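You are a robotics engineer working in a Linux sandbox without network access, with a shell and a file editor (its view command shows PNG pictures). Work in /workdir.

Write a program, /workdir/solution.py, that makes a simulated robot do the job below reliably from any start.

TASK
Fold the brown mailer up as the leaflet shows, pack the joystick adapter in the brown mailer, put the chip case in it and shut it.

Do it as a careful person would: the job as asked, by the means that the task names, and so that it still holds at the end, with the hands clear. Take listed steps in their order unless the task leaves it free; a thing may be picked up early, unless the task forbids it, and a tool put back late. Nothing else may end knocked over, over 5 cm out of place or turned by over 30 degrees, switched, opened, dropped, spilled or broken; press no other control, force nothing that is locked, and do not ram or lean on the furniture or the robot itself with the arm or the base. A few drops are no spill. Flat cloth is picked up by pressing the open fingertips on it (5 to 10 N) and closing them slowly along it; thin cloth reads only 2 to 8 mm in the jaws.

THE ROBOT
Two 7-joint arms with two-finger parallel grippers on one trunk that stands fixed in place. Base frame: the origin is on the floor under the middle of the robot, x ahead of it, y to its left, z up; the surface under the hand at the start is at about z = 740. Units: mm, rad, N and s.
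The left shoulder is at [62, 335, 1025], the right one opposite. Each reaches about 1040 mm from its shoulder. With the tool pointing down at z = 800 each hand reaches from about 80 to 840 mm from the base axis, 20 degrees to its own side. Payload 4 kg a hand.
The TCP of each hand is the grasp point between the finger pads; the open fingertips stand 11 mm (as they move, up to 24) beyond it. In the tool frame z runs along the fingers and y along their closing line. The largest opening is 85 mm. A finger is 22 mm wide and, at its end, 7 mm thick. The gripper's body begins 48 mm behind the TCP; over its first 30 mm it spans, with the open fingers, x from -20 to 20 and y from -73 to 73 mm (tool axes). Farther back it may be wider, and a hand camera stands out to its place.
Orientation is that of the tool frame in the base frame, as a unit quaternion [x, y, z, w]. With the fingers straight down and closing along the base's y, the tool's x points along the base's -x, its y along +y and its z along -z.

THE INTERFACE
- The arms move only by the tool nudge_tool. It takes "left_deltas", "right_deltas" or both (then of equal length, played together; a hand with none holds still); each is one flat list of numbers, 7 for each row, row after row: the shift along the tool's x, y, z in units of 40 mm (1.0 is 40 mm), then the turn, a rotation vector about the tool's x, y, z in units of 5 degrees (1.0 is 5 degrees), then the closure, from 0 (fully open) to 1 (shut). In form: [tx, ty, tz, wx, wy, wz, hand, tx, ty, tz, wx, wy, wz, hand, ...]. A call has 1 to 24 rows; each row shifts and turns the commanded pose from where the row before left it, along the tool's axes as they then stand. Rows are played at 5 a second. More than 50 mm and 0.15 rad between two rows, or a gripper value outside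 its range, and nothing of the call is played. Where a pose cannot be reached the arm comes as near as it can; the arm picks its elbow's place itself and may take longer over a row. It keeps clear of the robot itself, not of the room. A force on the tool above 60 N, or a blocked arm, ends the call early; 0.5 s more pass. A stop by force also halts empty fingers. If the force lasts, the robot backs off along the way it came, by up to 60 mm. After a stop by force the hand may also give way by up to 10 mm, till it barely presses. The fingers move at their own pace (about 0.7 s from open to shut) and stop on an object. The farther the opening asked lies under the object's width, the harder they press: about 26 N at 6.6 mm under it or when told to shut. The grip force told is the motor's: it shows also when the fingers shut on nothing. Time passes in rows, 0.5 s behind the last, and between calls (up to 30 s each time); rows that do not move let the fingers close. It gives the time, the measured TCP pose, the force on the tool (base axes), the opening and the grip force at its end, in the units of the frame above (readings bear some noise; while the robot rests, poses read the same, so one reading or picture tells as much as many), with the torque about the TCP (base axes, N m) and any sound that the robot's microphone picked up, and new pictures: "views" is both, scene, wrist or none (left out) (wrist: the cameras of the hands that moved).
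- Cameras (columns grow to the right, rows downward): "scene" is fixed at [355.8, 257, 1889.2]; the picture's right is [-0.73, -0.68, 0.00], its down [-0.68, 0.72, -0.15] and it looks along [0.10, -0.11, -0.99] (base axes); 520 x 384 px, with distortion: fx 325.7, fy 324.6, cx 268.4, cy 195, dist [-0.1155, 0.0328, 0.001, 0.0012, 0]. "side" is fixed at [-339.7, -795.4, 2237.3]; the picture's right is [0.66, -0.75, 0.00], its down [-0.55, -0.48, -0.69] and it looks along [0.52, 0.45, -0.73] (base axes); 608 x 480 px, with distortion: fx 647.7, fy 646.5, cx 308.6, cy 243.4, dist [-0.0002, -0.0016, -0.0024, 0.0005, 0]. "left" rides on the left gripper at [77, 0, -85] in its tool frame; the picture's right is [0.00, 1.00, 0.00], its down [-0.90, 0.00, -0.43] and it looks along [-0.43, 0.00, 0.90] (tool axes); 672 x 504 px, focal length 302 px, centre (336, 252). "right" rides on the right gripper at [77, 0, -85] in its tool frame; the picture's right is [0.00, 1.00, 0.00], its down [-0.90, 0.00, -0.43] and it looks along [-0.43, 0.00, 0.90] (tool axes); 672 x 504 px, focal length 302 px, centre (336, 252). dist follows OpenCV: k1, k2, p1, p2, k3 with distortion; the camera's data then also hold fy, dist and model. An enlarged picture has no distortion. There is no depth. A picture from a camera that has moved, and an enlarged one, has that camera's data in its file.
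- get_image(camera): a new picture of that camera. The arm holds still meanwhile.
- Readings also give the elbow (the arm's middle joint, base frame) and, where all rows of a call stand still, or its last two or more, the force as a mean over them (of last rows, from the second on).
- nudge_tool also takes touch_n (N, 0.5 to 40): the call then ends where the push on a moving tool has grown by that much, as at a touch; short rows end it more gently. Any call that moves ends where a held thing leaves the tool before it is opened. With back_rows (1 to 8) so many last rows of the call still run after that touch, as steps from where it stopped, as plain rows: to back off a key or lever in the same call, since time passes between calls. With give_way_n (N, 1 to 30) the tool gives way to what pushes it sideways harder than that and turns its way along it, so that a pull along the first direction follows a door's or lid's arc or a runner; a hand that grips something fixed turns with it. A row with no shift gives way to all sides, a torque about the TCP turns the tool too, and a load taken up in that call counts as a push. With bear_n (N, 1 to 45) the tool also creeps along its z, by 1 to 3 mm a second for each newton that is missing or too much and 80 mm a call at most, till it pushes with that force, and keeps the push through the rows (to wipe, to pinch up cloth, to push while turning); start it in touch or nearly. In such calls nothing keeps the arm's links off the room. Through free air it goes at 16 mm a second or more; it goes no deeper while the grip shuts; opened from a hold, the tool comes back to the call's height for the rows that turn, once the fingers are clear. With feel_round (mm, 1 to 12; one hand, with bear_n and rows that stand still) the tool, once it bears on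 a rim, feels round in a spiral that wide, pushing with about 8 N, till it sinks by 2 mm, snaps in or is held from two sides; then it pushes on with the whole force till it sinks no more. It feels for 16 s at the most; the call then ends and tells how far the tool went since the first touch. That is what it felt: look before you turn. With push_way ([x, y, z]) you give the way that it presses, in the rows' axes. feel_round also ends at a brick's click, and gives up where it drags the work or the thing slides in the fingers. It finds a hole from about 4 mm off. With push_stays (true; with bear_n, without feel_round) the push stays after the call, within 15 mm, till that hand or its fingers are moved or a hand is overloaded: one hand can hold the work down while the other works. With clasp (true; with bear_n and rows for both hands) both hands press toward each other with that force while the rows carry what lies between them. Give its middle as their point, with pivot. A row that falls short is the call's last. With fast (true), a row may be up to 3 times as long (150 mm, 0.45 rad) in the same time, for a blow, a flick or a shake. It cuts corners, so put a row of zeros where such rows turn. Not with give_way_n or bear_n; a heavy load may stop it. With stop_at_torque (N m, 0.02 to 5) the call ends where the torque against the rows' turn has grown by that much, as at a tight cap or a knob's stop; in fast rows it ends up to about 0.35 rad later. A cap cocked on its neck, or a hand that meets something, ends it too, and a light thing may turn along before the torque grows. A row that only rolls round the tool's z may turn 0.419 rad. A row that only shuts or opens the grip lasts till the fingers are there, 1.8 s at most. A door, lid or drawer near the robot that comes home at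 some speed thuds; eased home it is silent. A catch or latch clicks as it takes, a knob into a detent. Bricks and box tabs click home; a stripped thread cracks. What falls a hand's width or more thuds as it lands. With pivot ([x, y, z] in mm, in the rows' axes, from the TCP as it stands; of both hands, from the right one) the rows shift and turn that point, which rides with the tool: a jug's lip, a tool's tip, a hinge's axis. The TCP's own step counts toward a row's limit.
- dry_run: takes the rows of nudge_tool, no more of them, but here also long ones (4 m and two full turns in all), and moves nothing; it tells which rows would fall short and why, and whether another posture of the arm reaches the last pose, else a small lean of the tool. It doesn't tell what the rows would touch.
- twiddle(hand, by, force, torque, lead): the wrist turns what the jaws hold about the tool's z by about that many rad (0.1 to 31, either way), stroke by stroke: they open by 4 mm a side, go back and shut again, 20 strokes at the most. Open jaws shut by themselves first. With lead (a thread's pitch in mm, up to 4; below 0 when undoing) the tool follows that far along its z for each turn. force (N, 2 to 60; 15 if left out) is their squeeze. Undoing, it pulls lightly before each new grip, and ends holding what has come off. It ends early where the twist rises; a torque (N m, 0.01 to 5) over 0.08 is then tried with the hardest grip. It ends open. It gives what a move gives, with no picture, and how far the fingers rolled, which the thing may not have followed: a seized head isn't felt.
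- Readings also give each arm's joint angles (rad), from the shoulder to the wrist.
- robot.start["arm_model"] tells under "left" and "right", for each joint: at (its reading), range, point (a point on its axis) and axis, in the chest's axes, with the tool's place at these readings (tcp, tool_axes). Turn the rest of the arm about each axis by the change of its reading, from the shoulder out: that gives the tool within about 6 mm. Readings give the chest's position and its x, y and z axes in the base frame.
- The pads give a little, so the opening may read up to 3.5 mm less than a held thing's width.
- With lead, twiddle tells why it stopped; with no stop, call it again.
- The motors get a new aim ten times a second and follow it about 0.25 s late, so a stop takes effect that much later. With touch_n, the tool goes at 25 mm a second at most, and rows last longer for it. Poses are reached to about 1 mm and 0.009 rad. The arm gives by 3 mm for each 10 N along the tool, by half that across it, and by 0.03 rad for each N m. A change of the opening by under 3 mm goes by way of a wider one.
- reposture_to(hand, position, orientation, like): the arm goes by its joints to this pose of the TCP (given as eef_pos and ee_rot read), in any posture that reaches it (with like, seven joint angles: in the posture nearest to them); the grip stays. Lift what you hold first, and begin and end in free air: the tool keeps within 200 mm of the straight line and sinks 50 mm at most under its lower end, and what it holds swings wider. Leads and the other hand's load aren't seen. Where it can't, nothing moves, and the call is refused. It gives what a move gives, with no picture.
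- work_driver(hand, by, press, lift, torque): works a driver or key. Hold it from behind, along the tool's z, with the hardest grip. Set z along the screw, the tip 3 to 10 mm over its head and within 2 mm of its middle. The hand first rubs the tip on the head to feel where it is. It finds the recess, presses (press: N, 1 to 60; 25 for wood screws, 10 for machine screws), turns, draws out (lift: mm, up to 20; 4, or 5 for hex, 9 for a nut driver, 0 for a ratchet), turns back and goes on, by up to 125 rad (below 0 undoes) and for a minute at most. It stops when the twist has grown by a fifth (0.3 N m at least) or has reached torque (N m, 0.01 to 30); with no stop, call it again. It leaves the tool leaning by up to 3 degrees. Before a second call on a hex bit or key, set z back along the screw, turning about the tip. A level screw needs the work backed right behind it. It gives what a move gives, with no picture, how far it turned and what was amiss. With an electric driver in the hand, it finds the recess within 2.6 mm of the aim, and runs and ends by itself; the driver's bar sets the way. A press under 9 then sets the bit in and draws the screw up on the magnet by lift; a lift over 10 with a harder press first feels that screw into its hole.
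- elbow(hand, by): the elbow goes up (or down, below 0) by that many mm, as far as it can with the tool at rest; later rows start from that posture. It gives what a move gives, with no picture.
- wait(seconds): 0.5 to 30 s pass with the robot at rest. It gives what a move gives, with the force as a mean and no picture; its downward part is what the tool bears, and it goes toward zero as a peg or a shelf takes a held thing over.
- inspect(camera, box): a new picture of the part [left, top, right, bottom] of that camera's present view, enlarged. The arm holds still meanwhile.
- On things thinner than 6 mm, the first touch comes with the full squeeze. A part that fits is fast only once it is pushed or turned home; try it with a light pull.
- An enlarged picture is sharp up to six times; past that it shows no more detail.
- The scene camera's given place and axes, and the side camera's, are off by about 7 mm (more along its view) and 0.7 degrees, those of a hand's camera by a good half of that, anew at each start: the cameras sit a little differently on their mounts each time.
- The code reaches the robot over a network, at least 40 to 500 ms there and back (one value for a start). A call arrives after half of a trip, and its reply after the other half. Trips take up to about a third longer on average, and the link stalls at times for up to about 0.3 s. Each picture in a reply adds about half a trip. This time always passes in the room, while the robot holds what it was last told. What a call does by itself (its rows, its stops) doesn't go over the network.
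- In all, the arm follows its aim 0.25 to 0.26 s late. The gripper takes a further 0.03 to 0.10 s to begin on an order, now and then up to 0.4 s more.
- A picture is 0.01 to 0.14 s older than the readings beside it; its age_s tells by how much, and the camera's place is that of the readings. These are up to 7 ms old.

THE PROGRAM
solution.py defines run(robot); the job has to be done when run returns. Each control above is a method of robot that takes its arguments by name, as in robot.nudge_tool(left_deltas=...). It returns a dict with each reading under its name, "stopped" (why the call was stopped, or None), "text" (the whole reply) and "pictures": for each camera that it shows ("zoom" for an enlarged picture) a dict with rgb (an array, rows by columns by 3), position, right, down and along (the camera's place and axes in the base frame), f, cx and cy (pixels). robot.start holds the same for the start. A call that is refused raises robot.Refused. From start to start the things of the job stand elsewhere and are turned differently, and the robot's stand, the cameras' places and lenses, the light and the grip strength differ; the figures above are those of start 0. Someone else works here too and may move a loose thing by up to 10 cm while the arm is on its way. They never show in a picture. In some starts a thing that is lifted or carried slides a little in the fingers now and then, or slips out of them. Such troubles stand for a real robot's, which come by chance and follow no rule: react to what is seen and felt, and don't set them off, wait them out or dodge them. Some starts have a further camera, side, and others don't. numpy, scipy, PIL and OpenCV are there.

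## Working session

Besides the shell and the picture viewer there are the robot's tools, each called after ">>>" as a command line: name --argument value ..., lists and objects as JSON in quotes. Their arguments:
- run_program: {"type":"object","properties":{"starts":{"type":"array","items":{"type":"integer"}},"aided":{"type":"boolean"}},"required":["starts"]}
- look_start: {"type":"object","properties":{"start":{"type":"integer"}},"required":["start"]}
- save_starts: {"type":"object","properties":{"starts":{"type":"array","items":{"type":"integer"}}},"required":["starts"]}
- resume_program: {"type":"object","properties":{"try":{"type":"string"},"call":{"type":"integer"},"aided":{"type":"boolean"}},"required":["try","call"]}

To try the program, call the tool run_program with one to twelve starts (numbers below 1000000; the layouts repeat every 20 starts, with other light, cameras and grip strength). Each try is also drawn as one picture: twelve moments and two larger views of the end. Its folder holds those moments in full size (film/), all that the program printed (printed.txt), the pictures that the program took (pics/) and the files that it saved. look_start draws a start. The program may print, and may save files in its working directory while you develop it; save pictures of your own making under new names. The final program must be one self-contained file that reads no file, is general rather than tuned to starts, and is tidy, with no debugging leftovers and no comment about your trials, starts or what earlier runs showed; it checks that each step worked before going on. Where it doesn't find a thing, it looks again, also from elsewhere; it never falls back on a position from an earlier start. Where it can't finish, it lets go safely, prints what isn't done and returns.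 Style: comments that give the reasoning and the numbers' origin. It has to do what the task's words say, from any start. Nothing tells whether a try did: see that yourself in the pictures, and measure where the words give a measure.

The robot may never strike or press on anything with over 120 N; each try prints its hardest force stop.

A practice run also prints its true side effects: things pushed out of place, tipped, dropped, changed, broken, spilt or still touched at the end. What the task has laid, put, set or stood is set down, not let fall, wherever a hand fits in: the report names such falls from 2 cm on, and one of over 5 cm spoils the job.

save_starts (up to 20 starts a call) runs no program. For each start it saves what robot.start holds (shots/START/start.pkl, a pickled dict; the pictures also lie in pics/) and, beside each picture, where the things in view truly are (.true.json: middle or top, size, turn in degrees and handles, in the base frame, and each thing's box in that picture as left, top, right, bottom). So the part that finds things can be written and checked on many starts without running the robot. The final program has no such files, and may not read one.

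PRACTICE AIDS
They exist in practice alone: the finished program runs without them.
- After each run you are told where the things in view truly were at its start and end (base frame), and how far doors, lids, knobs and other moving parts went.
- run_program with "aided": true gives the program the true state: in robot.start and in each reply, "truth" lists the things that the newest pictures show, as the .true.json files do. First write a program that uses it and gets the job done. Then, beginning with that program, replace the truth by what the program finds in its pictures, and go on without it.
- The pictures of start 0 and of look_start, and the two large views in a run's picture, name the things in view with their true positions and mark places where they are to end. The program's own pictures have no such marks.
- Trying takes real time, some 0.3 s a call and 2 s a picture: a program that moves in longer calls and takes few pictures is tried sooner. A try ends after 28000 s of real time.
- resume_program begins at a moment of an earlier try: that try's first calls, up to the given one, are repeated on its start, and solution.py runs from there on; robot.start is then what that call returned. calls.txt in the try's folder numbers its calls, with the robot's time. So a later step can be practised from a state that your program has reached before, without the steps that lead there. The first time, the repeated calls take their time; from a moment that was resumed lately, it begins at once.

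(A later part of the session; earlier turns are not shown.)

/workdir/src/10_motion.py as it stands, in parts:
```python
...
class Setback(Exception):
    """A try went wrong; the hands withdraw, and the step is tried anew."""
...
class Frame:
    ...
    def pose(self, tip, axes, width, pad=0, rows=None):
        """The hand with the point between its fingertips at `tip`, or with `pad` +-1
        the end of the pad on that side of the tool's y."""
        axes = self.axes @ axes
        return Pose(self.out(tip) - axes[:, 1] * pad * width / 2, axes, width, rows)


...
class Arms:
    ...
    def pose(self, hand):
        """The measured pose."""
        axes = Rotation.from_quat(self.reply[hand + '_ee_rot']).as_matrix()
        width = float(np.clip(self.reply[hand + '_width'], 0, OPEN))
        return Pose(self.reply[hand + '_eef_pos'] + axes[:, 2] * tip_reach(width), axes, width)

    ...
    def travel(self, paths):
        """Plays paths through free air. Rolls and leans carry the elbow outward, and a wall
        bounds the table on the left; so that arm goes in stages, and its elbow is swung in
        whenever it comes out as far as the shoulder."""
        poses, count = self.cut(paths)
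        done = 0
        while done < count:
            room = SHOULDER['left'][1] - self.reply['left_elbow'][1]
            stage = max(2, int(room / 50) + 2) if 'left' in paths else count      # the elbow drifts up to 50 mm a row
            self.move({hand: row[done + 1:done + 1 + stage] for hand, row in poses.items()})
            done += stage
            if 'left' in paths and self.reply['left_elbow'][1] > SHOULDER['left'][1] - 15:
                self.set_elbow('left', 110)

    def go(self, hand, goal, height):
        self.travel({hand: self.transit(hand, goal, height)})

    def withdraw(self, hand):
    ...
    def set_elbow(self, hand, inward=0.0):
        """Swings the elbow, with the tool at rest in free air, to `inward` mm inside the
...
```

```bash
cd /workdir && python3 - <<'E'
p='src/10_motion.py'; s=open(p).read()
s=s.replace("""                self.set_elbow('left', 110)

    def go(""","""                self.set_elbow('left', 110)
        if any(np.linalg.norm(self.pose(hand).tip - row[-1].tip) > 20 for hand, row in poses.items()):
            raise Setback('a hand does not get to its place')

    def go(""")
open(p,'w').write(s)
E
sh dev/mk.sh </dev/null; python3 dev/smoke.py 4 2>&1 | tail -2
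```

```text
The mailer is folded, packed and shut.
4 ok 302 calls 51 pics 626 s; farthest left (507, 'pick_up')
```

>>> run_program --starts '[0,1,2,3,5,6,7,8,9,10]' --aided true

```text
start 0: the program ran to its end; ended at 812 s after 343 calls; force stops 0; side effects: none; picture: runs/052_start0/film.png
truly, at the start (base frame, mm): brown mailer middle [528.0, 219.0, 741.0], turned -35.0 degrees; joystick adapter middle [461.0, 457.0, 748.0], turned 143.0 degrees; brown mailer inside top [531.0, 222.0, 743.0], turned -35.0 degrees; chip case middle [545.0, -115.0, 748.0], turned 120.0 degrees; teal club t-shirt middle [668.0, -507.0, 766.0]; brown mailer left lid wing middle [543.0, 420.0, 741.0], turned to 0.0 degrees (shut 90.0, open 0.0); brown mailer left back ear middle [484.0, 355.0, 741.0], turned to 0.0 degrees (shut 90.0, open 0.0); brown mailer left inner wall middle [372.0, 329.0, 741.0], turned to 0.0 degrees (shut 90.0, open 0.0); brown mailer left wall top middle [399.0, 310.0, 741.0], turned to 0.0 degrees (shut 90.0, open 0.0); brown mailer left outer wall middle [427.0, 290.0, 741.0], turned to -0.0 degrees (shut 90.0, open 0.0); brown mailer lid middle [628.0, 360.0, 741.0], turned to -0.0 degrees (shut 90.0, open 0.0); brown mailer back wall middle [578.0, 290.0, 741.0], turned to -0.0 degrees (shut 90.0, open 0.0); brown mailer tuck flap middle [675.0, 426.0, 741.0], turned to -0.0 degrees (shut 90.0, open 0.0); brown mailer left front ear middle [385.0, 215.0, 741.0], turned to -0.0 degrees (shut 90.0, open 0.0); brown mailer right lid wing middle [713.0, 300.0, 741.0], turned to 0.0 degrees (shut 90.0, open 0.0); brown mailer front wall middle [478.0, 148.0, 741.0], turned to 0.0 degrees (shut 90.0, open 0.0)
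truly, at the end (base frame, mm): brown mailer middle [481.0, -13.0, 741.0], turned 89.0 degrees; joystick adapter middle [484.0, 14.0, 751.0], turned 89.0 degrees; brown mailer inside top [477.0, -13.0, 743.0], turned 89.0 degrees; chip case middle [480.0, -42.0, 751.0], turned 90.0 degrees; brown mailer left wall top middle [480.0, -103.0, 803.0], turned to 81.7 degrees (shut 90.0, open 0.0); brown mailer right wall top middle [482.0, 77.0, 803.0], turned to 82.4 degrees (shut 90.0, open 0.0); brown mailer left front ear middle [512.0, -104.0, 771.0], turned to 89.5 degrees (shut 90.0, open 0.0); brown mailer right front ear middle [514.0, 77.0, 771.0], turned to 89.5 degrees (shut 90.0, open 0.0); brown mailer left outer wall middle [480.0, -107.0, 772.0], turned to 89.6 degrees (shut 90.0, open 0.0); brown mailer right outer wall middle [482.0, 80.0, 772.0], turned to 89.6 degrees (shut 90.0, open 0.0); brown mailer left inner wall middle [480.0, -100.0, 773.0], turned to 97.6 degrees (shut 90.0, open 0.0); brown mailer left lid wing middle [480.0, -95.0, 778.0], turned to 89.7 degrees (shut 90.0, open 0.0); brown mailer right inner wall middle [482.0, 73.0, 773.0], turned to 96.8 degrees (shut 90.0, open 0.0); brown mailer right lid wing middle [481.0, 68.0, 778.0], turned to 91.2 degrees (shut 90.0, open 0.0); brown mailer left back ear middle [450.0, -103.0, 770.0], turned to 89.5 degrees (shut 90.0, open 0.0); brown mailer right back ear middle [451.0, 77.0, 770.0], turned to 89.5 degrees (shut 90.0, open 0.0)
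truly, parts that move: brown mailer left lid wing turns from 90 (shut) to 0 (open) degrees: 0 at the start, 0 to 159.5 on the way, 89.7 at the end; brown mailer left back ear turns from 90 (shut) to 0 (open) degrees: 0 at the start, -49.8 to 159.7 on the way, 89.5 at the end; brown mailer left inner wall turns from 90 (shut) to 0 (open) degrees: 0 at the start, 0 to 108.2 on the way, 97.6 at the end; brown mailer left wall top turns from 90 (shut) to 0 (open) degrees: 0 at the start, 0 to 98.1 on the way, 81.7 at the end; brown mailer left outer wall turns from 90 (shut) to 0 (open) degrees: -0 at the start, -0 to 90.4 on the way, 89.6 at the end; brown mailer lid turns from 90 (shut) to 0 (open) degrees: -0 at the start, -28.9 to 91.2 on the way, 91.1 at the end; brown mailer back wall turns from 90 (shut) to 0 (open) degrees: -0 at the start, -0 to 152.3 on the way, 91.3 at the end; brown mailer tuck flap turns from 90 (shut) to 0 (open) degrees: -0 at the start, -0 to 111.1 on the way, 88.4 at the end
The mailer is folded, packed and shut.

start 1: the program ran to its end; ended at 851 s after 443 calls; force stops 0; side effects: none; picture: runs/052_start1/film.png
truly, at the start (base frame, mm): brown mailer middle [513.0, 129.0, 741.0], turned -81.0 degrees; joystick adapter middle [580.0, 409.0, 748.0], turned -60.0 degrees; brown mailer inside top [517.0, 130.0, 743.0], turned -81.0 degrees; chip case middle [486.0, -200.0, 748.0], turned 114.0 degrees; brown mailer left inner wall middle [483.0, 318.0, 741.0], turned to 0.0 degrees (shut 90.0, open 0.0); brown mailer left wall top middle [488.0, 285.0, 741.0], turned to 0.0 degrees (shut 90.0, open 0.0); brown mailer left outer wall middle [493.0, 252.0, 741.0], turned to -0.0 degrees (shut 90.0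, open 0.0); brown mailer left back ear middle [579.0, 257.0, 741.0], turned to 0.0 degrees (shut 90.0, open 0.0); brown mailer left front ear middle [410.0, 229.0, 741.0], turned to -0.0 degrees (shut 90.0, open 0.0); brown mailer left lid wing middle [667.0, 260.0, 741.0], turned to 0.0 degrees (shut 90.0, open 0.0); brown mailer right front ear middle [447.0, 2.0, 741.0], turned to -0.0 degrees (shut 90.0, open 0.0); brown mailer back wall middle [599.0, 143.0, 741.0], turned to -0.0 degrees (shut 90.0, open 0.0); brown mailer front wall middle [428.0, 116.0, 741.0], turned to 0.0 degrees (shut 90.0, open 0.0); brown mailer right wall top middle [538.0, -26.0, 741.0], turned to 0.0 degrees (shut 90.0, open 0.0); brown mailer right outer wall middle [533.0, 7.0, 741.0], turned to -0.0 degrees (shut 90.0, open 0.0); brown mailer right inner wall middle [544.0, -59.0, 741.0], turned to 0.0 degrees (shut 90.0, open 0.0)
truly, at the end (base frame, mm): brown mailer middle [484.0, -17.0, 741.0], turned 95.0 degrees; joystick adapter middle [478.0, 15.0, 751.0], turned -86.0 degrees; brown mailer inside top [480.0, -17.0, 743.0], turned 95.0 degrees; chip case middle [486.0, -46.0, 751.0], turned 94.0 degrees; brown mailer right lid wing middle [481.0, 65.0, 813.0], turned to 89.1 degrees (shut 90.0, open 0.0); brown mailer left lid wing middle [495.0, -98.0, 813.0], turned to 89.9 degrees (shut 90.0, open 0.0); brown mailer right wall top middle [476.0, 73.0, 803.0], turned to 80.9 degrees (shut 90.0, open 0.0); brown mailer left wall top middle [492.0, -107.0, 803.0], turned to 81.2 degrees (shut 90.0, open 0.0); brown mailer left front ear middle [526.0, -104.0, 773.0], turned to 89.5 degrees (shut 90.0, open 0.0); brown mailer right front ear middle [510.0, 76.0, 773.0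], turned to 89.5 degrees (shut 90.0, open 0.0); brown mailer tuck flap middle [548.0, -12.0, 855.0], turned to 43.9 degrees (shut 90.0, open 0.0); brown mailer right outer wall middle [476.0, 76.0, 772.0], turned to 89.6 degrees (shut 90.0, open 0.0); brown mailer left outer wall middle [492.0, -110.0, 772.0], turned to 89.6 degrees (shut 90.0, open 0.0); brown mailer right inner wall middle [477.0, 69.0, 774.0], turned to 98.3 degrees (shut 90.0, open 0.0); brown mailer left inner wall middle [491.0, -103.0, 774.0], turned to 98.1 degrees (shut 90.0, open 0.0); brown mailer right back ear middle [445.0, 70.0, 770.0], turned to 89.5 degrees (shut 90.0, open 0.0)
truly, parts that move: brown mailer left inner wall turns from 90 (shut) to 0 (open) degrees: 0 at the start, 0 to 113.1 on the way, 98.1 at the end; brown mailer left wall top turns from 90 (shut) to 0 (open) degrees: 0 at the start, 0 to 99.4 on the way, 81.2 at the end; brown mailer left outer wall turns from 90 (shut) to 0 (open) degrees: -0 at the start, -0 to 90.5 on the way, 89.6 at the end; brown mailer left back ear turns from 90 (shut) to 0 (open) degrees: 0 at the start, -55.4 to 167.7 on the way, 89.5 at the end; brown mailer left front ear turns from 90 (shut) to 0 (open) degrees: -0 at the start, -18.7 to 159.9 on the way, 89.5 at the end; brown mailer left lid wing turns from 90 (shut) to 0 (open) degrees: 0 at the start, 0 to 161.5 on the way, 89.9 at the end; brown mailer right front ear turns from 90 (shut) to 0 (open) degrees: -0 at the start, -18.7 to 157.3 on the way, 89.5 at the end; brown mailer back wall turns from 90 (shut) to 0 (open) degrees: -0 at the start, -0.1 to 153.9 on the way, 91.2 at the end
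retry 15 shut the lid
retry 15 shut the lid
retry 15 shut the lid
Stopped: it did not work in four tries. Not done: shut the lid.

start 2: the program ran to its end; ended at 763 s after 406 calls; force stops 0; side effects: none; picture: runs/052_start2/film.png
truly, at the start (base frame, mm): brown mailer middle [605.0, 67.0, 741.0], turned 25.0 degrees; joystick adapter middle [501.0, 410.0, 748.0], turned 134.0 degrees; brown mailer inside top [604.0, 71.0, 743.0], turned 25.0 degrees; chip case middle [638.0, -116.0, 748.0], turned -79.0 degrees; brown mailer tuck flap middle [499.0, 298.0, 741.0], turned to -0.0 degrees (shut 90.0, open 0.0); brown mailer lid middle [533.0, 224.0, 741.0], turned to -0.0 degrees (shut 90.0, open 0.0); brown mailer right lid wing middle [628.0, 268.0, 741.0], turned to 0.0 degrees (shut 90.0, open 0.0); brown mailer left inner wall middle [432.0, -13.0, 741.0], turned to 0.0 degrees (shut 90.0, open 0.0); brown mailer left wall top middle [462.0, 1.0, 741.0], turned to 0.0 degrees (shut 90.0, open 0.0); brown mailer left front ear middle [537.0, -59.0, 741.0], turned to -0.0 degrees (shut 90.0, open 0.0); brown mailer left outer wall middle [493.0, 15.0, 741.0], turned to -0.0 degrees (shut 90.0, open 0.0); brown mailer left lid wing middle [438.0, 181.0, 741.0], turned to 0.0 degrees (shut 90.0, open 0.0); brown mailer left back ear middle [465.0, 97.0, 741.0], turned to 0.0 degrees (shut 90.0, open 0.0); brown mailer back wall middle [569.0, 146.0, 741.0], turned to -0.0 degrees (shut 90.0, open 0.0); brown mailer right back ear middle [674.0, 193.0, 741.0], turned to 0.0 degrees (shut 90.0, open 0.0); brown mailer front wall middle [642.0, -12.0, 741.0], turned to 0.0 degrees (shut 90.0, open 0.0)
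truly, at the end (base frame, mm): brown mailer middle [486.0, -17.0, 741.0], turned 93.0 degrees; joystick adapter middle [483.0, 12.0, 751.0], turned 93.0 degrees; brown mailer inside top [482.0, -18.0, 743.0], turned 93.0 degrees; chip case middle [489.0, -48.0, 751.0], turned -86.0 degrees; brown mailer left wall top middle [491.0, -107.0, 803.0], turned to 80.8 degrees (shut 90.0, open 0.0); brown mailer right wall top middle [480.0, 73.0, 803.0], turned to 80.7 degrees (shut 90.0, open 0.0); brown mailer left front ear middle [523.0, -105.0, 772.0], turned to 89.5 degrees (shut 90.0, open 0.0); brown mailer right front ear middle [513.0, 74.0, 772.0], turned to 89.5 degrees (shut 90.0, open 0.0); brown mailer left outer wall middle [491.0, -111.0, 772.0], turned to 89.6 degrees (shut 90.0, open 0.0); brown mailer right outer wall middle [480.0, 76.0, 772.0], turned to 89.6 degrees (shut 90.0, open 0.0); brown mailer left inner wall middle [491.0, -104.0, 774.0], turned to 98.4 degrees (shut 90.0, open 0.0); brown mailer left lid wing middle [490.0, -98.0, 778.0], turned to 92.3 degrees (shut 90.0, open 0.0); brown mailer right inner wall middle [480.0, 69.0, 774.0], turned to 98.5 degrees (shut 90.0, open 0.0); brown mailer right lid wing middle [480.0, 62.0, 778.0], turned to 95.4 degrees (shut 90.0, open 0.0); brown mailer left back ear middle [460.0, -109.0, 770.0], turned to 89.5 degrees (shut 90.0, open 0.0); brown mailer right back ear middle [449.0, 71.0, 770.0], turned to 89.5 degrees (shut 90.0, open 0.0)
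truly, parts that move: brown mailer tuck flap turns from 90 (shut) to 0 (open) degrees: -0 at the start, -0 to 110 on the way, 88.4 at the end; brown mailer lid turns from 90 (shut) to 0 (open) degrees: -0 at the start, -29.2 to 97.2 on the way, 91.2 at the end; brown mailer right lid wing turns from 90 (shut) to 0 (open) degrees: 0 at the start, -6 to 171.3 on the way, 95.4 at the end; brown mailer left inner wall turns from 90 (shut) to 0 (open) degrees: 0 at the start, 0 to 115.8 on the way, 98.4 at the end; brown mailer left wall top turns from 90 (shut) to 0 (open) degrees: 0 at the start, 0 to 99.3 on the way, 80.8 at the end; brown mailer left front ear turns from 90 (shut) to 0 (open) degrees: -0 at the start, -20.4 to 160.2 on the way, 89.5 at the end; brown mailer left outer wall turns from 90 (shut) to 0 (open) degrees: -0 at the start, -0 to 90.5 on the way, 89.6 at the end; brown mailer left lid wing turns from 90 (shut) to 0 (open) degrees: 0 at the start, 0 to 165.4 on the way, 92.3 at the end
retry 15 shut the lid
The mailer is folded, packed and shut.

start 3: the program ran to its end; ended at 695 s after 335 calls; force stops 0; side effects: none; picture: runs/052_start3/film.png
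truly, at the start (base frame, mm): brown mailer middle [477.0, 174.0, 741.0], turned -57.0 degrees; joystick adapter middle [535.0, 485.0, 748.0], turned 13.0 degrees; brown mailer inside top [480.0, 176.0, 743.0], turned -57.0 degrees; chip case middle [468.0, -116.0, 748.0], turned -70.0 degrees; brown mailer right front ear middle [469.0, 31.0, 741.0], turned to -0.0 degrees (shut 90.0, open 0.0); brown mailer right wall top middle [564.0, 42.0, 741.0], turned to 0.0 degrees (shut 90.0, open 0.0); brown mailer right inner wall middle [582.0, 14.0, 741.0], turned to 0.0 degrees (shut 90.0, open 0.0); brown mailer right outer wall middle [545.0, 70.0, 741.0], turned to -0.0 degrees (shut 90.0, open 0.0); brown mailer front wall middle [404.0, 126.0, 741.0], turned to 0.0 degrees (shut 90.0, open 0.0); brown mailer right back ear middle [612.0, 125.0, 741.0], turned to 0.0 degrees (shut 90.0, open 0.0); brown mailer back wall middle [550.0, 222.0, 741.0], turned to -0.0 degrees (shut 90.0, open 0.0); brown mailer left inner wall middle [372.0, 334.0, 741.0], turned to 0.0 degrees (shut 90.0, open 0.0); brown mailer left front ear middle [342.0, 223.0, 741.0], turned to -0.0 degrees (shut 90.0, open 0.0); brown mailer left back ear middle [485.0, 317.0, 741.0], turned to 0.0 degrees (shut 90.0, open 0.0); brown mailer left wall top middle [390.0, 306.0, 741.0], turned to 0.0 degrees (shut 90.0, open 0.0); brown mailer left lid wing middle [564.0, 356.0, 741.0], turned to 0.0 degrees (shut 90.0, open 0.0)
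truly, at the end (base frame, mm): brown mailer middle [481.0, -10.0, 741.0], turned 90.0 degrees; joystick adapter middle [484.0, 18.0, 751.0], turned 90.0 degrees; brown mailer inside top [477.0, -10.0, 743.0], turned 90.0 degrees; chip case middle [479.0, -39.0, 751.0], turned -90.0 degrees; brown mailer left wall top middle [481.0, -100.0, 803.0], turned to 80.9 degrees (shut 90.0, open 0.0); brown mailer right wall top middle [480.0, 80.0, 803.0], turned to 82.1 degrees (shut 90.0, open 0.0); brown mailer left front ear middle [513.0, -100.0, 771.0], turned to 89.5 degrees (shut 90.0, open 0.0); brown mailer right front ear middle [512.0, 80.0, 771.0], turned to 89.5 degrees (shut 90.0, open 0.0); brown mailer left outer wall middle [481.0, -104.0, 772.0], turned to 89.6 degrees (shut 90.0, open 0.0); brown mailer left inner wall middle [481.0, -97.0, 774.0], turned to 98.3 degrees (shut 90.0, open 0.0); brown mailer left lid wing middle [481.0, -91.0, 778.0], turned to 93.8 degrees (shut 90.0, open 0.0); brown mailer right outer wall middle [480.0, 83.0, 772.0], turned to 89.6 degrees (shut 90.0, open 0.0); brown mailer right inner wall middle [480.0, 76.0, 773.0], turned to 97.1 degrees (shut 90.0, open 0.0); brown mailer right lid wing middle [480.0, 69.0, 778.0], turned to 96.4 degrees (shut 90.0, open 0.0); brown mailer left back ear middle [450.0, -101.0, 770.0], turned to 89.5 degrees (shut 90.0, open 0.0); brown mailer right back ear middle [449.0, 80.0, 770.0], turned to 89.5 degrees (shut 90.0, open 0.0)
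truly, parts that move: brown mailer right front ear turns from 90 (shut) to 0 (open) degrees: -0 at the start, -21.3 to 163 on the way, 89.5 at the end; brown mailer right wall top turns from 90 (shut) to 0 (open) degrees: 0 at the start, 0 to 99.2 on the way, 82.1 at the end; brown mailer right inner wall turns from 90 (shut) to 0 (open) degrees: 0 at the start, 0 to 109.2 on the way, 97.1 at the end; brown mailer right outer wall turns from 90 (shut) to 0 (open) degrees: -0 at the start, -0 to 90.5 on the way, 89.6 at the end; brown mailer front wall turns from 90 (shut) to 0 (open) degrees: 0 at the start, 0 to 144.3 on the way, 89.1 at the end; brown mailer right back ear turns from 90 (shut) to 0 (open) degrees: 0 at the start, -54 to 166.9 on the way, 89.5 at the end; brown mailer back wall turns from 90 (shut) to 0 (open) degrees: -0 at the start, -0 to 153.5 on the way, 91.3 at the end; brown mailer left inner wall turns from 90 (shut) to 0 (open) degrees: 0 at the start, 0 to 110.2 on the way, 98.3 at the end
The mailer is folded, packed and shut.

start 5: the program ran to its end; ended at 706 s after 315 calls; force stops 0; side effects: none; picture: runs/052_start5/film.png
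truly, at the start (base frame, mm): brown mailer middle [583.0, 62.0, 741.0], turned 132.0 degrees; joystick adapter middle [564.0, 288.0, 748.0], turned 157.0 degrees; brown mailer inside top [580.0, 59.0, 743.0], turned 132.0 degrees; chip case middle [329.0, -197.0, 748.0], turned 6.0 degrees; brown mailer left lid wing middle [523.0, -131.0, 741.0], turned to 0.0 degrees (shut 90.0, open 0.0); brown mailer right inner wall middle [456.0, 205.0, 741.0], turned to 0.0 degrees (shut 90.0, open 0.0); brown mailer left back ear middle [596.0, -81.0, 741.0], turned to 0.0 degrees (shut 90.0, open 0.0); brown mailer right wall top middle [478.0, 180.0, 741.0], turned to 0.0 degrees (shut 90.0, open 0.0); brown mailer lid middle [454.0, -53.0, 741.0], turned to -0.0 degrees (shut 90.0, open 0.0); brown mailer tuck flap middle [393.0, -107.0, 741.0], turned to -0.0 degrees (shut 90.0, open 0.0); brown mailer right outer wall middle [501.0, 155.0, 741.0], turned to -0.0 degrees (shut 90.0, open 0.0); brown mailer right front ear middle [571.0, 205.0, 741.0], turned to -0.0 degrees (shut 90.0, open 0.0); brown mailer back wall middle [518.0, 4.0, 741.0], turned to -0.0 degrees (shut 90.0, open 0.0); brown mailer right back ear middle [443.0, 91.0, 741.0], turned to 0.0 degrees (shut 90.0, open 0.0); brown mailer left outer wall middle [666.0, -31.0, 741.0], turned to -0.0 degrees (shut 90.0, open 0.0); brown mailer left wall top middle [688.0, -56.0, 741.0], turned to 0.0 degrees (shut 90.0, open 0.0)
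truly, at the end (base frame, mm): brown mailer middle [481.0, -11.0, 741.0], turned 90.0 degrees; joystick adapter middle [476.0, 19.0, 751.0], turned -90.0 degrees; brown mailer inside top [477.0, -11.0, 743.0], turned 90.0 degrees; chip case middle [479.0, -40.0, 751.0], turned -89.0 degrees; brown mailer left wall top middle [481.0, -101.0, 803.0], turned to 80.7 degrees (shut 90.0, open 0.0); brown mailer right wall top middle [480.0, 80.0, 803.0], turned to 82.7 degrees (shut 90.0, open 0.0); brown mailer left front ear middle [514.0, -101.0, 772.0], turned to 89.5 degrees (shut 90.0, open 0.0); brown mailer right front ear middle [513.0, 80.0, 772.0], turned to 89.5 degrees (shut 90.0, open 0.0); brown mailer left outer wall middle [481.0, -104.0, 772.0], turned to 89.6 degrees (shut 90.0, open 0.0); brown mailer left inner wall middle [481.0, -97.0, 774.0], turned to 98.5 degrees (shut 90.0, open 0.0); brown mailer left lid wing middle [481.0, -92.0, 778.0], turned to 91.8 degrees (shut 90.0, open 0.0); brown mailer right outer wall middle [480.0, 83.0, 772.0], turned to 89.6 degrees (shut 90.0, open 0.0); brown mailer right inner wall middle [480.0, 76.0, 773.0], turned to 96.6 degrees (shut 90.0, open 0.0); brown mailer right lid wing middle [480.0, 69.0, 778.0], turned to 96.1 degrees (shut 90.0, open 0.0); brown mailer left back ear middle [450.0, -101.0, 770.0], turned to 89.5 degrees (shut 90.0, open 0.0); brown mailer right back ear middle [450.0, 79.0, 770.0], turned to 89.5 degrees (shut 90.0, open 0.0)
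truly, parts that move: brown mailer left lid wing turns from 90 (shut) to 0 (open) degrees: 0 at the start, 0 to 163.5 on the way, 91.8 at the end; brown mailer right inner wall turns from 90 (shut) to 0 (open) degrees: 0 at the start, 0 to 112.5 on the way, 96.6 at the end; brown mailer left back ear turns from 90 (shut) to 0 (open) degrees: 0 at the start, -52 to 161.9 on the way, 89.5 at the end; brown mailer right wall top turns from 90 (shut) to 0 (open) degrees: 0 at the start, 0 to 99.1 on the way, 82.7 at the end; brown mailer lid turns from 90 (shut) to 0 (open) degrees: -0 at the start, -28.8 to 91.2 on the way, 91.1 at the end; brown mailer tuck flap turns from 90 (shut) to 0 (open) degrees: -0 at the start, -0 to 111.7 on the way, 88.4 at the end; brown mailer right outer wall turns from 90 (shut) to 0 (open) degrees: -0 at the start, -0 to 90.5 on the way, 89.6 at the end; brown mailer right front ear turns from 90 (shut) to 0 (open) degrees: -0 at the start, -26.8 to 160.5 on the way, 89.5 at the end
The mailer is folded, packed and shut.

start 6: the program ran to its end; ended at 759 s after 370 calls; force stops 0; side effects: none; picture: runs/052_start6/film.png
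truly, at the start (base frame, mm): brown mailer middle [546.0, 13.0, 741.0], turned 8.0 degrees; joystick adapter middle [488.0, 382.0, 748.0], turned 136.0 degrees; brown mailer inside top [546.0, 17.0, 743.0], turned 8.0 degrees; chip case middle [582.0, -186.0, 748.0], turned 65.0 degrees; brown mailer left front ear middle [445.0, -88.0, 741.0], turned to -0.0 degrees (shut 90.0, open 0.0); brown mailer front wall middle [558.0, -73.0, 741.0], turned to 0.0 degrees (shut 90.0, open 0.0); brown mailer left outer wall middle [423.0, -5.0, 741.0], turned to -0.0 degrees (shut 90.0, open 0.0); brown mailer right front ear middle [672.0, -56.0, 741.0], turned to -0.0 degrees (shut 90.0, open 0.0); brown mailer left wall top middle [390.0, -10.0, 741.0], turned to -0.0 degrees (shut 90.0, open 0.0); brown mailer left lid wing middle [418.0, 169.0, 741.0], turned to 0.0 degrees (shut 90.0, open 0.0); brown mailer left inner wall middle [357.0, -15.0, 741.0], turned to -0.0 degrees (shut 90.0, open 0.0); brown mailer lid middle [521.0, 183.0, 741.0], turned to -0.0 degrees (shut 90.0, open 0.0); brown mailer tuck flap middle [510.0, 264.0, 741.0], turned to -0.0 degrees (shut 90.0, open 0.0); brown mailer left back ear middle [420.0, 81.0, 741.0], turned to 0.0 degrees (shut 90.0, open 0.0); brown mailer right outer wall middle [669.0, 30.0, 741.0], turned to -0.0 degrees (shut 90.0, open 0.0); brown mailer back wall middle [534.0, 99.0, 741.0], turned to -0.0 degrees (shut 90.0, open 0.0)
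truly, at the end (base frame, mm): brown mailer middle [501.0, -19.0, 741.0], turned 97.0 degrees; joystick adapter middle [496.0, 9.0, 751.0], turned 98.0 degrees; brown mailer inside top [497.0, -20.0, 743.0], turned 97.0 degrees; chip case middle [503.0, -48.0, 751.0], turned 97.0 degrees; brown mailer left wall top middle [513.0, -109.0, 803.0], turned to 80.9 degrees (shut 90.0, open 0.0); brown mailer right wall top middle [490.0, 70.0, 803.0], turned to 80.7 degrees (shut 90.0, open 0.0); brown mailer left front ear middle [544.0, -105.0, 771.0], turned to 89.5 degrees (shut 90.0, open 0.0); brown mailer right front ear middle [521.0, 74.0, 771.0], turned to 89.5 degrees (shut 90.0, open 0.0); brown mailer left outer wall middle [513.0, -112.0, 772.0], turned to 89.6 degrees (shut 90.0, open 0.0); brown mailer right outer wall middle [489.0, 73.0, 772.0], turned to 89.6 degrees (shut 90.0, open 0.0); brown mailer left inner wall middle [512.0, -105.0, 774.0], turned to 98.3 degrees (shut 90.0, open 0.0); brown mailer left lid wing middle [511.0, -100.0, 778.0], turned to 92.7 degrees (shut 90.0, open 0.0); brown mailer right inner wall middle [490.0, 66.0, 774.0], turned to 98.5 degrees (shut 90.0, open 0.0); brown mailer right lid wing middle [490.0, 59.0, 778.0], turned to 96.2 degrees (shut 90.0, open 0.0); brown mailer left back ear middle [482.0, -113.0, 770.0], turned to 89.5 degrees (shut 90.0, open 0.0); brown mailer right back ear middle [459.0, 66.0, 770.0], turned to 89.5 degrees (shut 90.0, open 0.0)
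truly, parts that move: brown mailer left front ear turns from 90 (shut) to 0 (open) degrees: -0 at the start, -18.7 to 163.9 on the way, 89.5 at the end; brown mailer front wall turns from 90 (shut) to 0 (open) degrees: 0 at the start, 0 to 143.3 on the way, 89.1 at the end; brown mailer left outer wall turns from 90 (shut) to 0 (open) degrees: -0 at the start, -0 to 90.4 on the way, 89.6 at the end; brown mailer right front ear turns from 90 (shut) to 0 (open) degrees: -0 at the start, -18.7 to 162.7 on the way, 89.5 at the end; brown mailer left wall top turns from 90 (shut) to 0 (open) degrees: -0 at the start, -0 to 98.8 on the way, 80.9 at the end; brown mailer left lid wing turns from 90 (shut) to 0 (open) degrees: 0 at the start, -0.4 to 165.7 on the way, 92.7 at the end; brown mailer left inner wall turns from 90 (shut) to 0 (open) degrees: -0 at the start, -0 to 113 on the way, 98.3 at the end; brown mailer lid turns from 90 (shut) to 0 (open) degrees: -0 at the start, -29.2 to 91.3 on the way, 91.1 at the end
retry 15 shut the lid
The mailer is folded, packed and shut.

start 7: the program ran to its end; ended at 727 s after 363 calls; force stops 0; side effects: none; picture: runs/052_start7/film.png
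truly, at the start (base frame, mm): brown mailer middle [513.0, 213.0, 741.0], turned -61.0 degrees; joystick adapter middle [478.0, 489.0, 748.0], turned -122.0 degrees; brown mailer inside top [517.0, 215.0, 743.0], turned -61.0 degrees; chip case middle [627.0, -94.0, 748.0], turned 8.0 degrees; teal club t-shirt middle [668.0, -507.0, 766.0]; brown mailer left inner wall middle [422.0, 381.0, 741.0], turned to 0.0 degrees (shut 90.0, open 0.0); brown mailer left wall top middle [438.0, 352.0, 741.0], turned to 0.0 degrees (shut 90.0, open 0.0); brown mailer left outer wall middle [454.0, 322.0, 741.0], turned to -0.0 degrees (shut 90.0, open 0.0); brown mailer left back ear middle [533.0, 355.0, 741.0], turned to 0.0 degrees (shut 90.0, open 0.0); brown mailer left front ear middle [383.0, 273.0, 741.0], turned to -0.0 degrees (shut 90.0, open 0.0); brown mailer left lid wing middle [615.0, 388.0, 741.0], turned to 0.0 degrees (shut 90.0, open 0.0); brown mailer back wall middle [590.0, 255.0, 741.0], turned to -0.0 degrees (shut 90.0, open 0.0); brown mailer lid middle [665.0, 296.0, 741.0], turned to -0.0 degrees (shut 90.0, open 0.0); brown mailer front wall middle [437.0, 172.0, 741.0], turned to 0.0 degrees (shut 90.0, open 0.0)
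truly, at the end (base frame, mm): brown mailer middle [467.0, -24.0, 741.0], turned 91.0 degrees; joystick adapter middle [468.0, 8.0, 751.0], turned -90.0 degrees; brown mailer inside top [463.0, -24.0, 743.0], turned 91.0 degrees; chip case middle [470.0, -53.0, 751.0], turned -89.0 degrees; brown mailer left wall top middle [468.0, -114.0, 803.0], turned to 81.3 degrees (shut 90.0, open 0.0); brown mailer right wall top middle [466.0, 67.0, 803.0], turned to 80.4 degrees (shut 90.0, open 0.0); brown mailer left front ear middle [500.0, -113.0, 771.0], turned to 89.5 degrees (shut 90.0, open 0.0); brown mailer right front ear middle [497.0, 67.0, 771.0], turned to 89.5 degrees (shut 90.0, open 0.0); brown mailer left outer wall middle [468.0, -117.0, 772.0], turned to 89.6 degrees (shut 90.0, open 0.0); brown mailer left inner wall middle [468.0, -110.0, 774.0], turned to 98.0 degrees (shut 90.0, open 0.0); brown mailer left lid wing middle [467.0, -105.0, 778.0], turned to 92.3 degrees (shut 90.0, open 0.0); brown mailer right outer wall middle [465.0, 70.0, 772.0], turned to 89.6 degrees (shut 90.0, open 0.0); brown mailer right inner wall middle [466.0, 63.0, 774.0], turned to 98.8 degrees (shut 90.0, open 0.0); brown mailer right lid wing middle [465.0, 56.0, 778.0], turned to 95.4 degrees (shut 90.0, open 0.0); brown mailer left back ear middle [437.0, -114.0, 770.0], turned to 89.5 degrees (shut 90.0, open 0.0); brown mailer right back ear middle [435.0, 66.0, 770.0], turned to 89.5 degrees (shut 90.0, open 0.0)
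truly, parts that move: brown mailer left inner wall turns from 90 (shut) to 0 (open) degrees: 0 at the start, 0 to 114 on the way, 98 at the end; brown mailer left wall top turns from 90 (shut) to 0 (open) degrees: 0 at the start, 0 to 98.8 on the way, 81.3 at the end; brown mailer left outer wall turns from 90 (shut) to 0 (open) degrees: -0 at the start, -0 to 90.4 on the way, 89.6 at the end; brown mailer left back ear turns from 90 (shut) to 0 (open) degrees: 0 at the start, -51.8 to 164.3 on the way, 89.5 at the end; brown mailer left front ear turns from 90 (shut) to 0 (open) degrees: -0 at the start, -19.8 to 165.9 on the way, 89.5 at the end; brown mailer left lid wing turns from 90 (shut) to 0 (open) degrees: 0 at the start, -0.4 to 165.8 on the way, 92.3 at the end; brown mailer back wall turns from 90 (shut) to 0 (open) degrees: -0 at the start, -0 to 152.9 on the way, 91.3 at the end; brown mailer lid turns from 90 (shut) to 0 (open) degrees: -0 at the start, -28.5 to 91.2 on the way, 91.1 at the end
retry 15 shut the lid
The mailer is folded, packed and shut.

start 8: the program ran to its end; ended at 671 s after 350 calls; force stops 0; side effects: none; picture: runs/052_start8/film.png
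truly, at the start (base frame, mm): brown mailer middle [577.0, 237.0, 741.0], turned -97.0 degrees; joystick adapter middle [716.0, 511.0, 748.0], turned -14.0 degrees; brown mailer inside top [581.0, 236.0, 743.0], turned -97.0 degrees; chip case middle [595.0, -46.0, 748.0], turned -153.0 degrees; teal club t-shirt middle [718.0, -457.0, 766.0]; brown mailer left inner wall middle [601.0, 426.0, 741.0], turned to 0.0 degrees (shut 90.0, open 0.0); brown mailer left front ear middle [507.0, 361.0, 741.0], turned to -0.0 degrees (shut 90.0, open 0.0); brown mailer left wall top middle [597.0, 393.0, 741.0], turned to 0.0 degrees (shut 90.0, open 0.0); brown mailer left outer wall middle [593.0, 360.0, 741.0], turned to -0.0 degrees (shut 90.0, open 0.0); folded club t-shirt middle [627.0, -813.0, 771.0], turned -89.0 degrees; folded club t-shirt middle [636.0, -808.0, 750.0], turned -91.0 degrees; brown mailer left back ear middle [677.0, 340.0, 741.0], turned to 0.0 degrees (shut 90.0, open 0.0); brown mailer front wall middle [491.0, 247.0, 741.0], turned to 0.0 degrees (shut 90.0, open 0.0)
truly, at the end (base frame, mm): brown mailer middle [498.0, -9.0, 741.0], turned 91.0 degrees; joystick adapter middle [499.0, 19.0, 751.0], turned 90.0 degrees; brown mailer inside top [494.0, -9.0, 743.0], turned 91.0 degrees; chip case middle [498.0, -39.0, 751.0], turned 91.0 degrees; brown mailer left wall top middle [499.0, -99.0, 803.0], turned to 82.0 degrees (shut 90.0, open 0.0); brown mailer right wall top middle [496.0, 81.0, 803.0], turned to 82.7 degrees (shut 90.0, open 0.0); brown mailer left front ear middle [531.0, -99.0, 771.0], turned to 89.5 degrees (shut 90.0, open 0.0); brown mailer right front ear middle [528.0, 82.0, 771.0], turned to 89.5 degrees (shut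 90.0, open 0.0); brown mailer left outer wall middle [499.0, -102.0, 772.0], turned to 89.6 degrees (shut 90.0, open 0.0); brown mailer left inner wall middle [499.0, -95.0, 773.0], turned to 97.3 degrees (shut 90.0, open 0.0); brown mailer right outer wall middle [496.0, 85.0, 772.0], turned to 89.6 degrees (shut 90.0, open 0.0); brown mailer left lid wing middle [498.0, -90.0, 778.0], turned to 92.0 degrees (shut 90.0, open 0.0); brown mailer right inner wall middle [496.0, 77.0, 773.0], turned to 96.6 degrees (shut 90.0, open 0.0); brown mailer right lid wing middle [496.0, 71.0, 778.0], turned to 96.4 degrees (shut 90.0, open 0.0); brown mailer left back ear middle [468.0, -99.0, 770.0], turned to 89.5 degrees (shut 90.0, open 0.0); brown mailer right back ear middle [465.0, 81.0, 770.0], turned to 89.5 degrees (shut 90.0, open 0.0)
truly, parts that move: brown mailer left inner wall turns from 90 (shut) to 0 (open) degrees: 0 at the start, 0 to 114.4 on the way, 97.3 at the end; brown mailer left front ear turns from 90 (shut) to 0 (open) degrees: -0 at the start, -18.3 to 167.9 on the way, 89.5 at the end; brown mailer left wall top turns from 90 (shut) to 0 (open) degrees: 0 at the start, 0 to 98 on the way, 82 at the end; brown mailer left outer wall turns from 90 (shut) to 0 (open) degrees: -0 at the start, -0 to 90.4 on the way, 89.6 at the end; brown mailer left back ear turns from 90 (shut) to 0 (open) degrees: 0 at the start, -51.7 to 159.8 on the way, 89.5 at the end; brown mailer front wall turns from 90 (shut) to 0 (open) degrees: 0 at the start, 0 to 143.1 on the way, 89.1 at the end; brown mailer back wall turns from 90 (shut) to 0 (open) degrees: -0 at the start, -0 to 152.8 on the way, 91.3 at the end; brown mailer right front ear turns from 90 (shut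) to 0 (open) degrees: -0 at the start, -18.3 to 162.2 on the way, 89.5 at the end
The mailer is folded, packed and shut.

start 9: the program ran to its end; ended at 745 s after 338 calls; force stops 0; side effects: none; picture: runs/052_start9/film.png
truly, at the start (base frame, mm): brown mailer middle [403.0, 192.0, 741.0], turned 175.0 degrees; joystick adapter middle [339.0, 412.0, 748.0], turned -120.0 degrees; brown mailer inside top [403.0, 188.0, 743.0], turned 175.0 degrees; chip case middle [411.0, -147.0, 748.0], turned 82.0 degrees; brown mailer right front ear middle [295.0, 287.0, 741.0], turned to -0.0 degrees (shut 90.0, open 0.0); brown mailer front wall middle [410.0, 279.0, 741.0], turned to 0.0 degrees (shut 90.0, open 0.0); brown mailer lid middle [389.0, 20.0, 741.0], turned to -0.0 degrees (shut 90.0, open 0.0); brown mailer back wall middle [396.0, 105.0, 741.0], turned to -0.0 degrees (shut 90.0, open 0.0); brown mailer right lid wing middle [285.0, 28.0, 741.0], turned to 0.0 degrees (shut 90.0, open 0.0); brown mailer tuck flap middle [383.0, -61.0, 741.0], turned to -0.0 degrees (shut 90.0, open 0.0); brown mailer right outer wall middle [279.0, 202.0, 741.0], turned to -0.0 degrees (shut 90.0, open 0.0); brown mailer right back ear middle [282.0, 116.0, 741.0], turned to 0.0 degrees (shut 90.0, open 0.0); brown mailer left lid wing middle [493.0, 11.0, 741.0], turned to 0.0 degrees (shut 90.0, open 0.0); brown mailer left front ear middle [524.0, 268.0, 741.0], turned to -0.0 degrees (shut 90.0, open 0.0); brown mailer right wall top middle [246.0, 205.0, 741.0], turned to -0.0 degrees (shut 90.0, open 0.0); brown mailer left back ear middle [511.0, 98.0, 741.0], turned to 0.0 degrees (shut 90.0, open 0.0)
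truly, at the end (base frame, mm): brown mailer middle [453.0, -11.0, 741.0], turned 90.0 degrees; joystick adapter middle [449.0, 18.0, 751.0], turned -90.0 degrees; brown mailer inside top [449.0, -11.0, 743.0], turned 90.0 degrees; chip case middle [452.0, -41.0, 751.0], turned 90.0 degrees; brown mailer left wall top middle [454.0, -101.0, 803.0], turned to 80.3 degrees (shut 90.0, open 0.0); brown mailer right wall top middle [453.0, 79.0, 803.0], turned to 80.1 degrees (shut 90.0, open 0.0); brown mailer left front ear middle [486.0, -101.0, 771.0], turned to 89.5 degrees (shut 90.0, open 0.0); brown mailer right front ear middle [485.0, 79.0, 771.0], turned to 89.5 degrees (shut 90.0, open 0.0); brown mailer left outer wall middle [454.0, -105.0, 772.0], turned to 89.6 degrees (shut 90.0, open 0.0); brown mailer right outer wall middle [453.0, 82.0, 772.0], turned to 89.6 degrees (shut 90.0, open 0.0); brown mailer left inner wall middle [454.0, -98.0, 774.0], turned to 98.9 degrees (shut 90.0, open 0.0); brown mailer left lid wing middle [453.0, -92.0, 778.0], turned to 91.7 degrees (shut 90.0, open 0.0); brown mailer right inner wall middle [453.0, 75.0, 774.0], turned to 99.1 degrees (shut 90.0, open 0.0); brown mailer right lid wing middle [452.0, 69.0, 778.0], turned to 95.1 degrees (shut 90.0, open 0.0); brown mailer left back ear middle [423.0, -101.0, 770.0], turned to 89.5 degrees (shut 90.0, open 0.0); brown mailer right back ear middle [422.0, 79.0, 770.0], turned to 89.5 degrees (shut 90.0, open 0.0)
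truly, parts that move: brown mailer right front ear turns from 90 (shut) to 0 (open) degrees: -0 at the start, -4.5 to 162.9 on the way, 89.5 at the end; brown mailer front wall turns from 90 (shut) to 0 (open) degrees: 0 at the start, 0 to 137 on the way, 89.1 at the end; brown mailer lid turns from 90 (shut) to 0 (open) degrees: -0 at the start, -29.2 to 91.2 on the way, 91.1 at the end; brown mailer back wall turns from 90 (shut) to 0 (open) degrees: -0 at the start, -0 to 153.2 on the way, 91.2 at the end; brown mailer right lid wing turns from 90 (shut) to 0 (open) degrees: 0 at the start, -7.5 to 169.6 on the way, 95.1 at the end; brown mailer tuck flap turns from 90 (shut) to 0 (open) degrees: -0 at the start, -0 to 115 on the way, 88.4 at the end; brown mailer right outer wall turns from 90 (shut) to 0 (open) degrees: -0 at the start, -0 to 90.4 on the way, 89.6 at the end; brown mailer right back ear turns from 90 (shut) to 0 (open) degrees: 0 at the start, -53.1 to 167.3 on the way, 89.5 at the end
The mailer is folded, packed and shut.

start 10: the program ran to its end; ended at 780 s after 363 calls; force stops 0; side effects: none; picture: runs/052_start10/film.png
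truly, at the start (base frame, mm): brown mailer middle [453.0, 212.0, 741.0], turned -72.0 degrees; joystick adapter middle [646.0, 471.0, 748.0], turned 82.0 degrees; brown mailer inside top [457.0, 213.0, 743.0], turned -72.0 degrees; chip case middle [389.0, -63.0, 748.0], turned -138.0 degrees; brown mailer right front ear middle [408.0, 76.0, 741.0], turned to -0.0 degrees (shut 90.0, open 0.0); brown mailer right inner wall middle [513.0, 31.0, 741.0], turned to 0.0 degrees (shut 90.0, open 0.0); brown mailer right wall top middle [503.0, 62.0, 741.0], turned to 0.0 degrees (shut 90.0, open 0.0); brown mailer right outer wall middle [492.0, 94.0, 741.0], turned to -0.0 degrees (shut 90.0, open 0.0); brown mailer front wall middle [371.0, 185.0, 741.0], turned to 0.0 degrees (shut 90.0, open 0.0); brown mailer right back ear middle [570.0, 130.0, 741.0], turned to 0.0 degrees (shut 90.0, open 0.0); brown mailer left inner wall middle [393.0, 393.0, 741.0], turned to 0.0 degrees (shut 90.0, open 0.0); brown mailer left wall top middle [403.0, 362.0, 741.0], turned to 0.0 degrees (shut 90.0, open 0.0); brown mailer left back ear middle [498.0, 348.0, 741.0], turned to 0.0 degrees (shut 90.0, open 0.0); brown mailer left outer wall middle [414.0, 330.0, 741.0], turned to -0.0 degrees (shut 90.0, open 0.0); brown mailer back wall middle [536.0, 239.0, 741.0], turned to -0.0 degrees (shut 90.0, open 0.0); brown mailer left lid wing middle [584.0, 366.0, 741.0], turned to 0.0 degrees (shut 90.0, open 0.0)
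truly, at the end (base frame, mm): brown mailer middle [481.0, -16.0, 741.0], turned 90.0 degrees; joystick adapter middle [484.0, 15.0, 751.0], turned 90.0 degrees; brown mailer inside top [477.0, -16.0, 743.0], turned 90.0 degrees; chip case middle [479.0, -45.0, 751.0], turned -89.0 degrees; brown mailer left wall top middle [482.0, -106.0, 803.0], turned to 80.9 degrees (shut 90.0, open 0.0); brown mailer right wall top middle [481.0, 74.0, 803.0], turned to 80.5 degrees (shut 90.0, open 0.0); brown mailer left front ear middle [514.0, -106.0, 771.0], turned to 89.5 degrees (shut 90.0, open 0.0); brown mailer right front ear middle [513.0, 74.0, 771.0], turned to 89.5 degrees (shut 90.0, open 0.0); brown mailer left outer wall middle [482.0, -110.0, 772.0], turned to 89.6 degrees (shut 90.0, open 0.0); brown mailer right outer wall middle [481.0, 77.0, 772.0], turned to 89.6 degrees (shut 90.0, open 0.0); brown mailer left inner wall middle [482.0, -102.0, 774.0], turned to 98.4 degrees (shut 90.0, open 0.0); brown mailer left lid wing middle [481.0, -98.0, 778.0], turned to 89.0 degrees (shut 90.0, open 0.0); brown mailer right inner wall middle [481.0, 70.0, 774.0], turned to 98.7 degrees (shut 90.0, open 0.0); brown mailer right lid wing middle [480.0, 66.0, 778.0], turned to 89.0 degrees (shut 90.0, open 0.0); brown mailer left back ear middle [451.0, -106.0, 770.0], turned to 89.5 degrees (shut 90.0, open 0.0); brown mailer right back ear middle [450.0, 74.0, 770.0], turned to 89.5 degrees (shut 90.0, open 0.0)
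truly, parts that move: brown mailer right front ear turns from 90 (shut) to 0 (open) degrees: -0 at the start, -22.8 to 162.3 on the way, 89.5 at the end; brown mailer right inner wall turns from 90 (shut) to 0 (open) degrees: 0 at the start, 0 to 113.4 on the way, 98.7 at the end; brown mailer right wall top turns from 90 (shut) to 0 (open) degrees: 0 at the start, 0 to 98.3 on the way, 80.5 at the end; brown mailer right outer wall turns from 90 (shut) to 0 (open) degrees: -0 at the start, -0 to 90.4 on the way, 89.6 at the end; brown mailer front wall turns from 90 (shut) to 0 (open) degrees: 0 at the start, 0 to 144.5 on the way, 89.1 at the end; brown mailer right back ear turns from 90 (shut) to 0 (open) degrees: 0 at the start, -53.8 to 162.7 on the way, 89.5 at the end; brown mailer left inner wall turns from 90 (shut) to 0 (open) degrees: 0 at the start, 0 to 116.7 on the way, 98.4 at the end; brown mailer left wall top turns from 90 (shut) to 0 (open) degrees: 0 at the start, 0 to 99.4 on the way, 80.9 at the end
retry 4 fold up the front wall
The mailer is folded, packed and shut.
```

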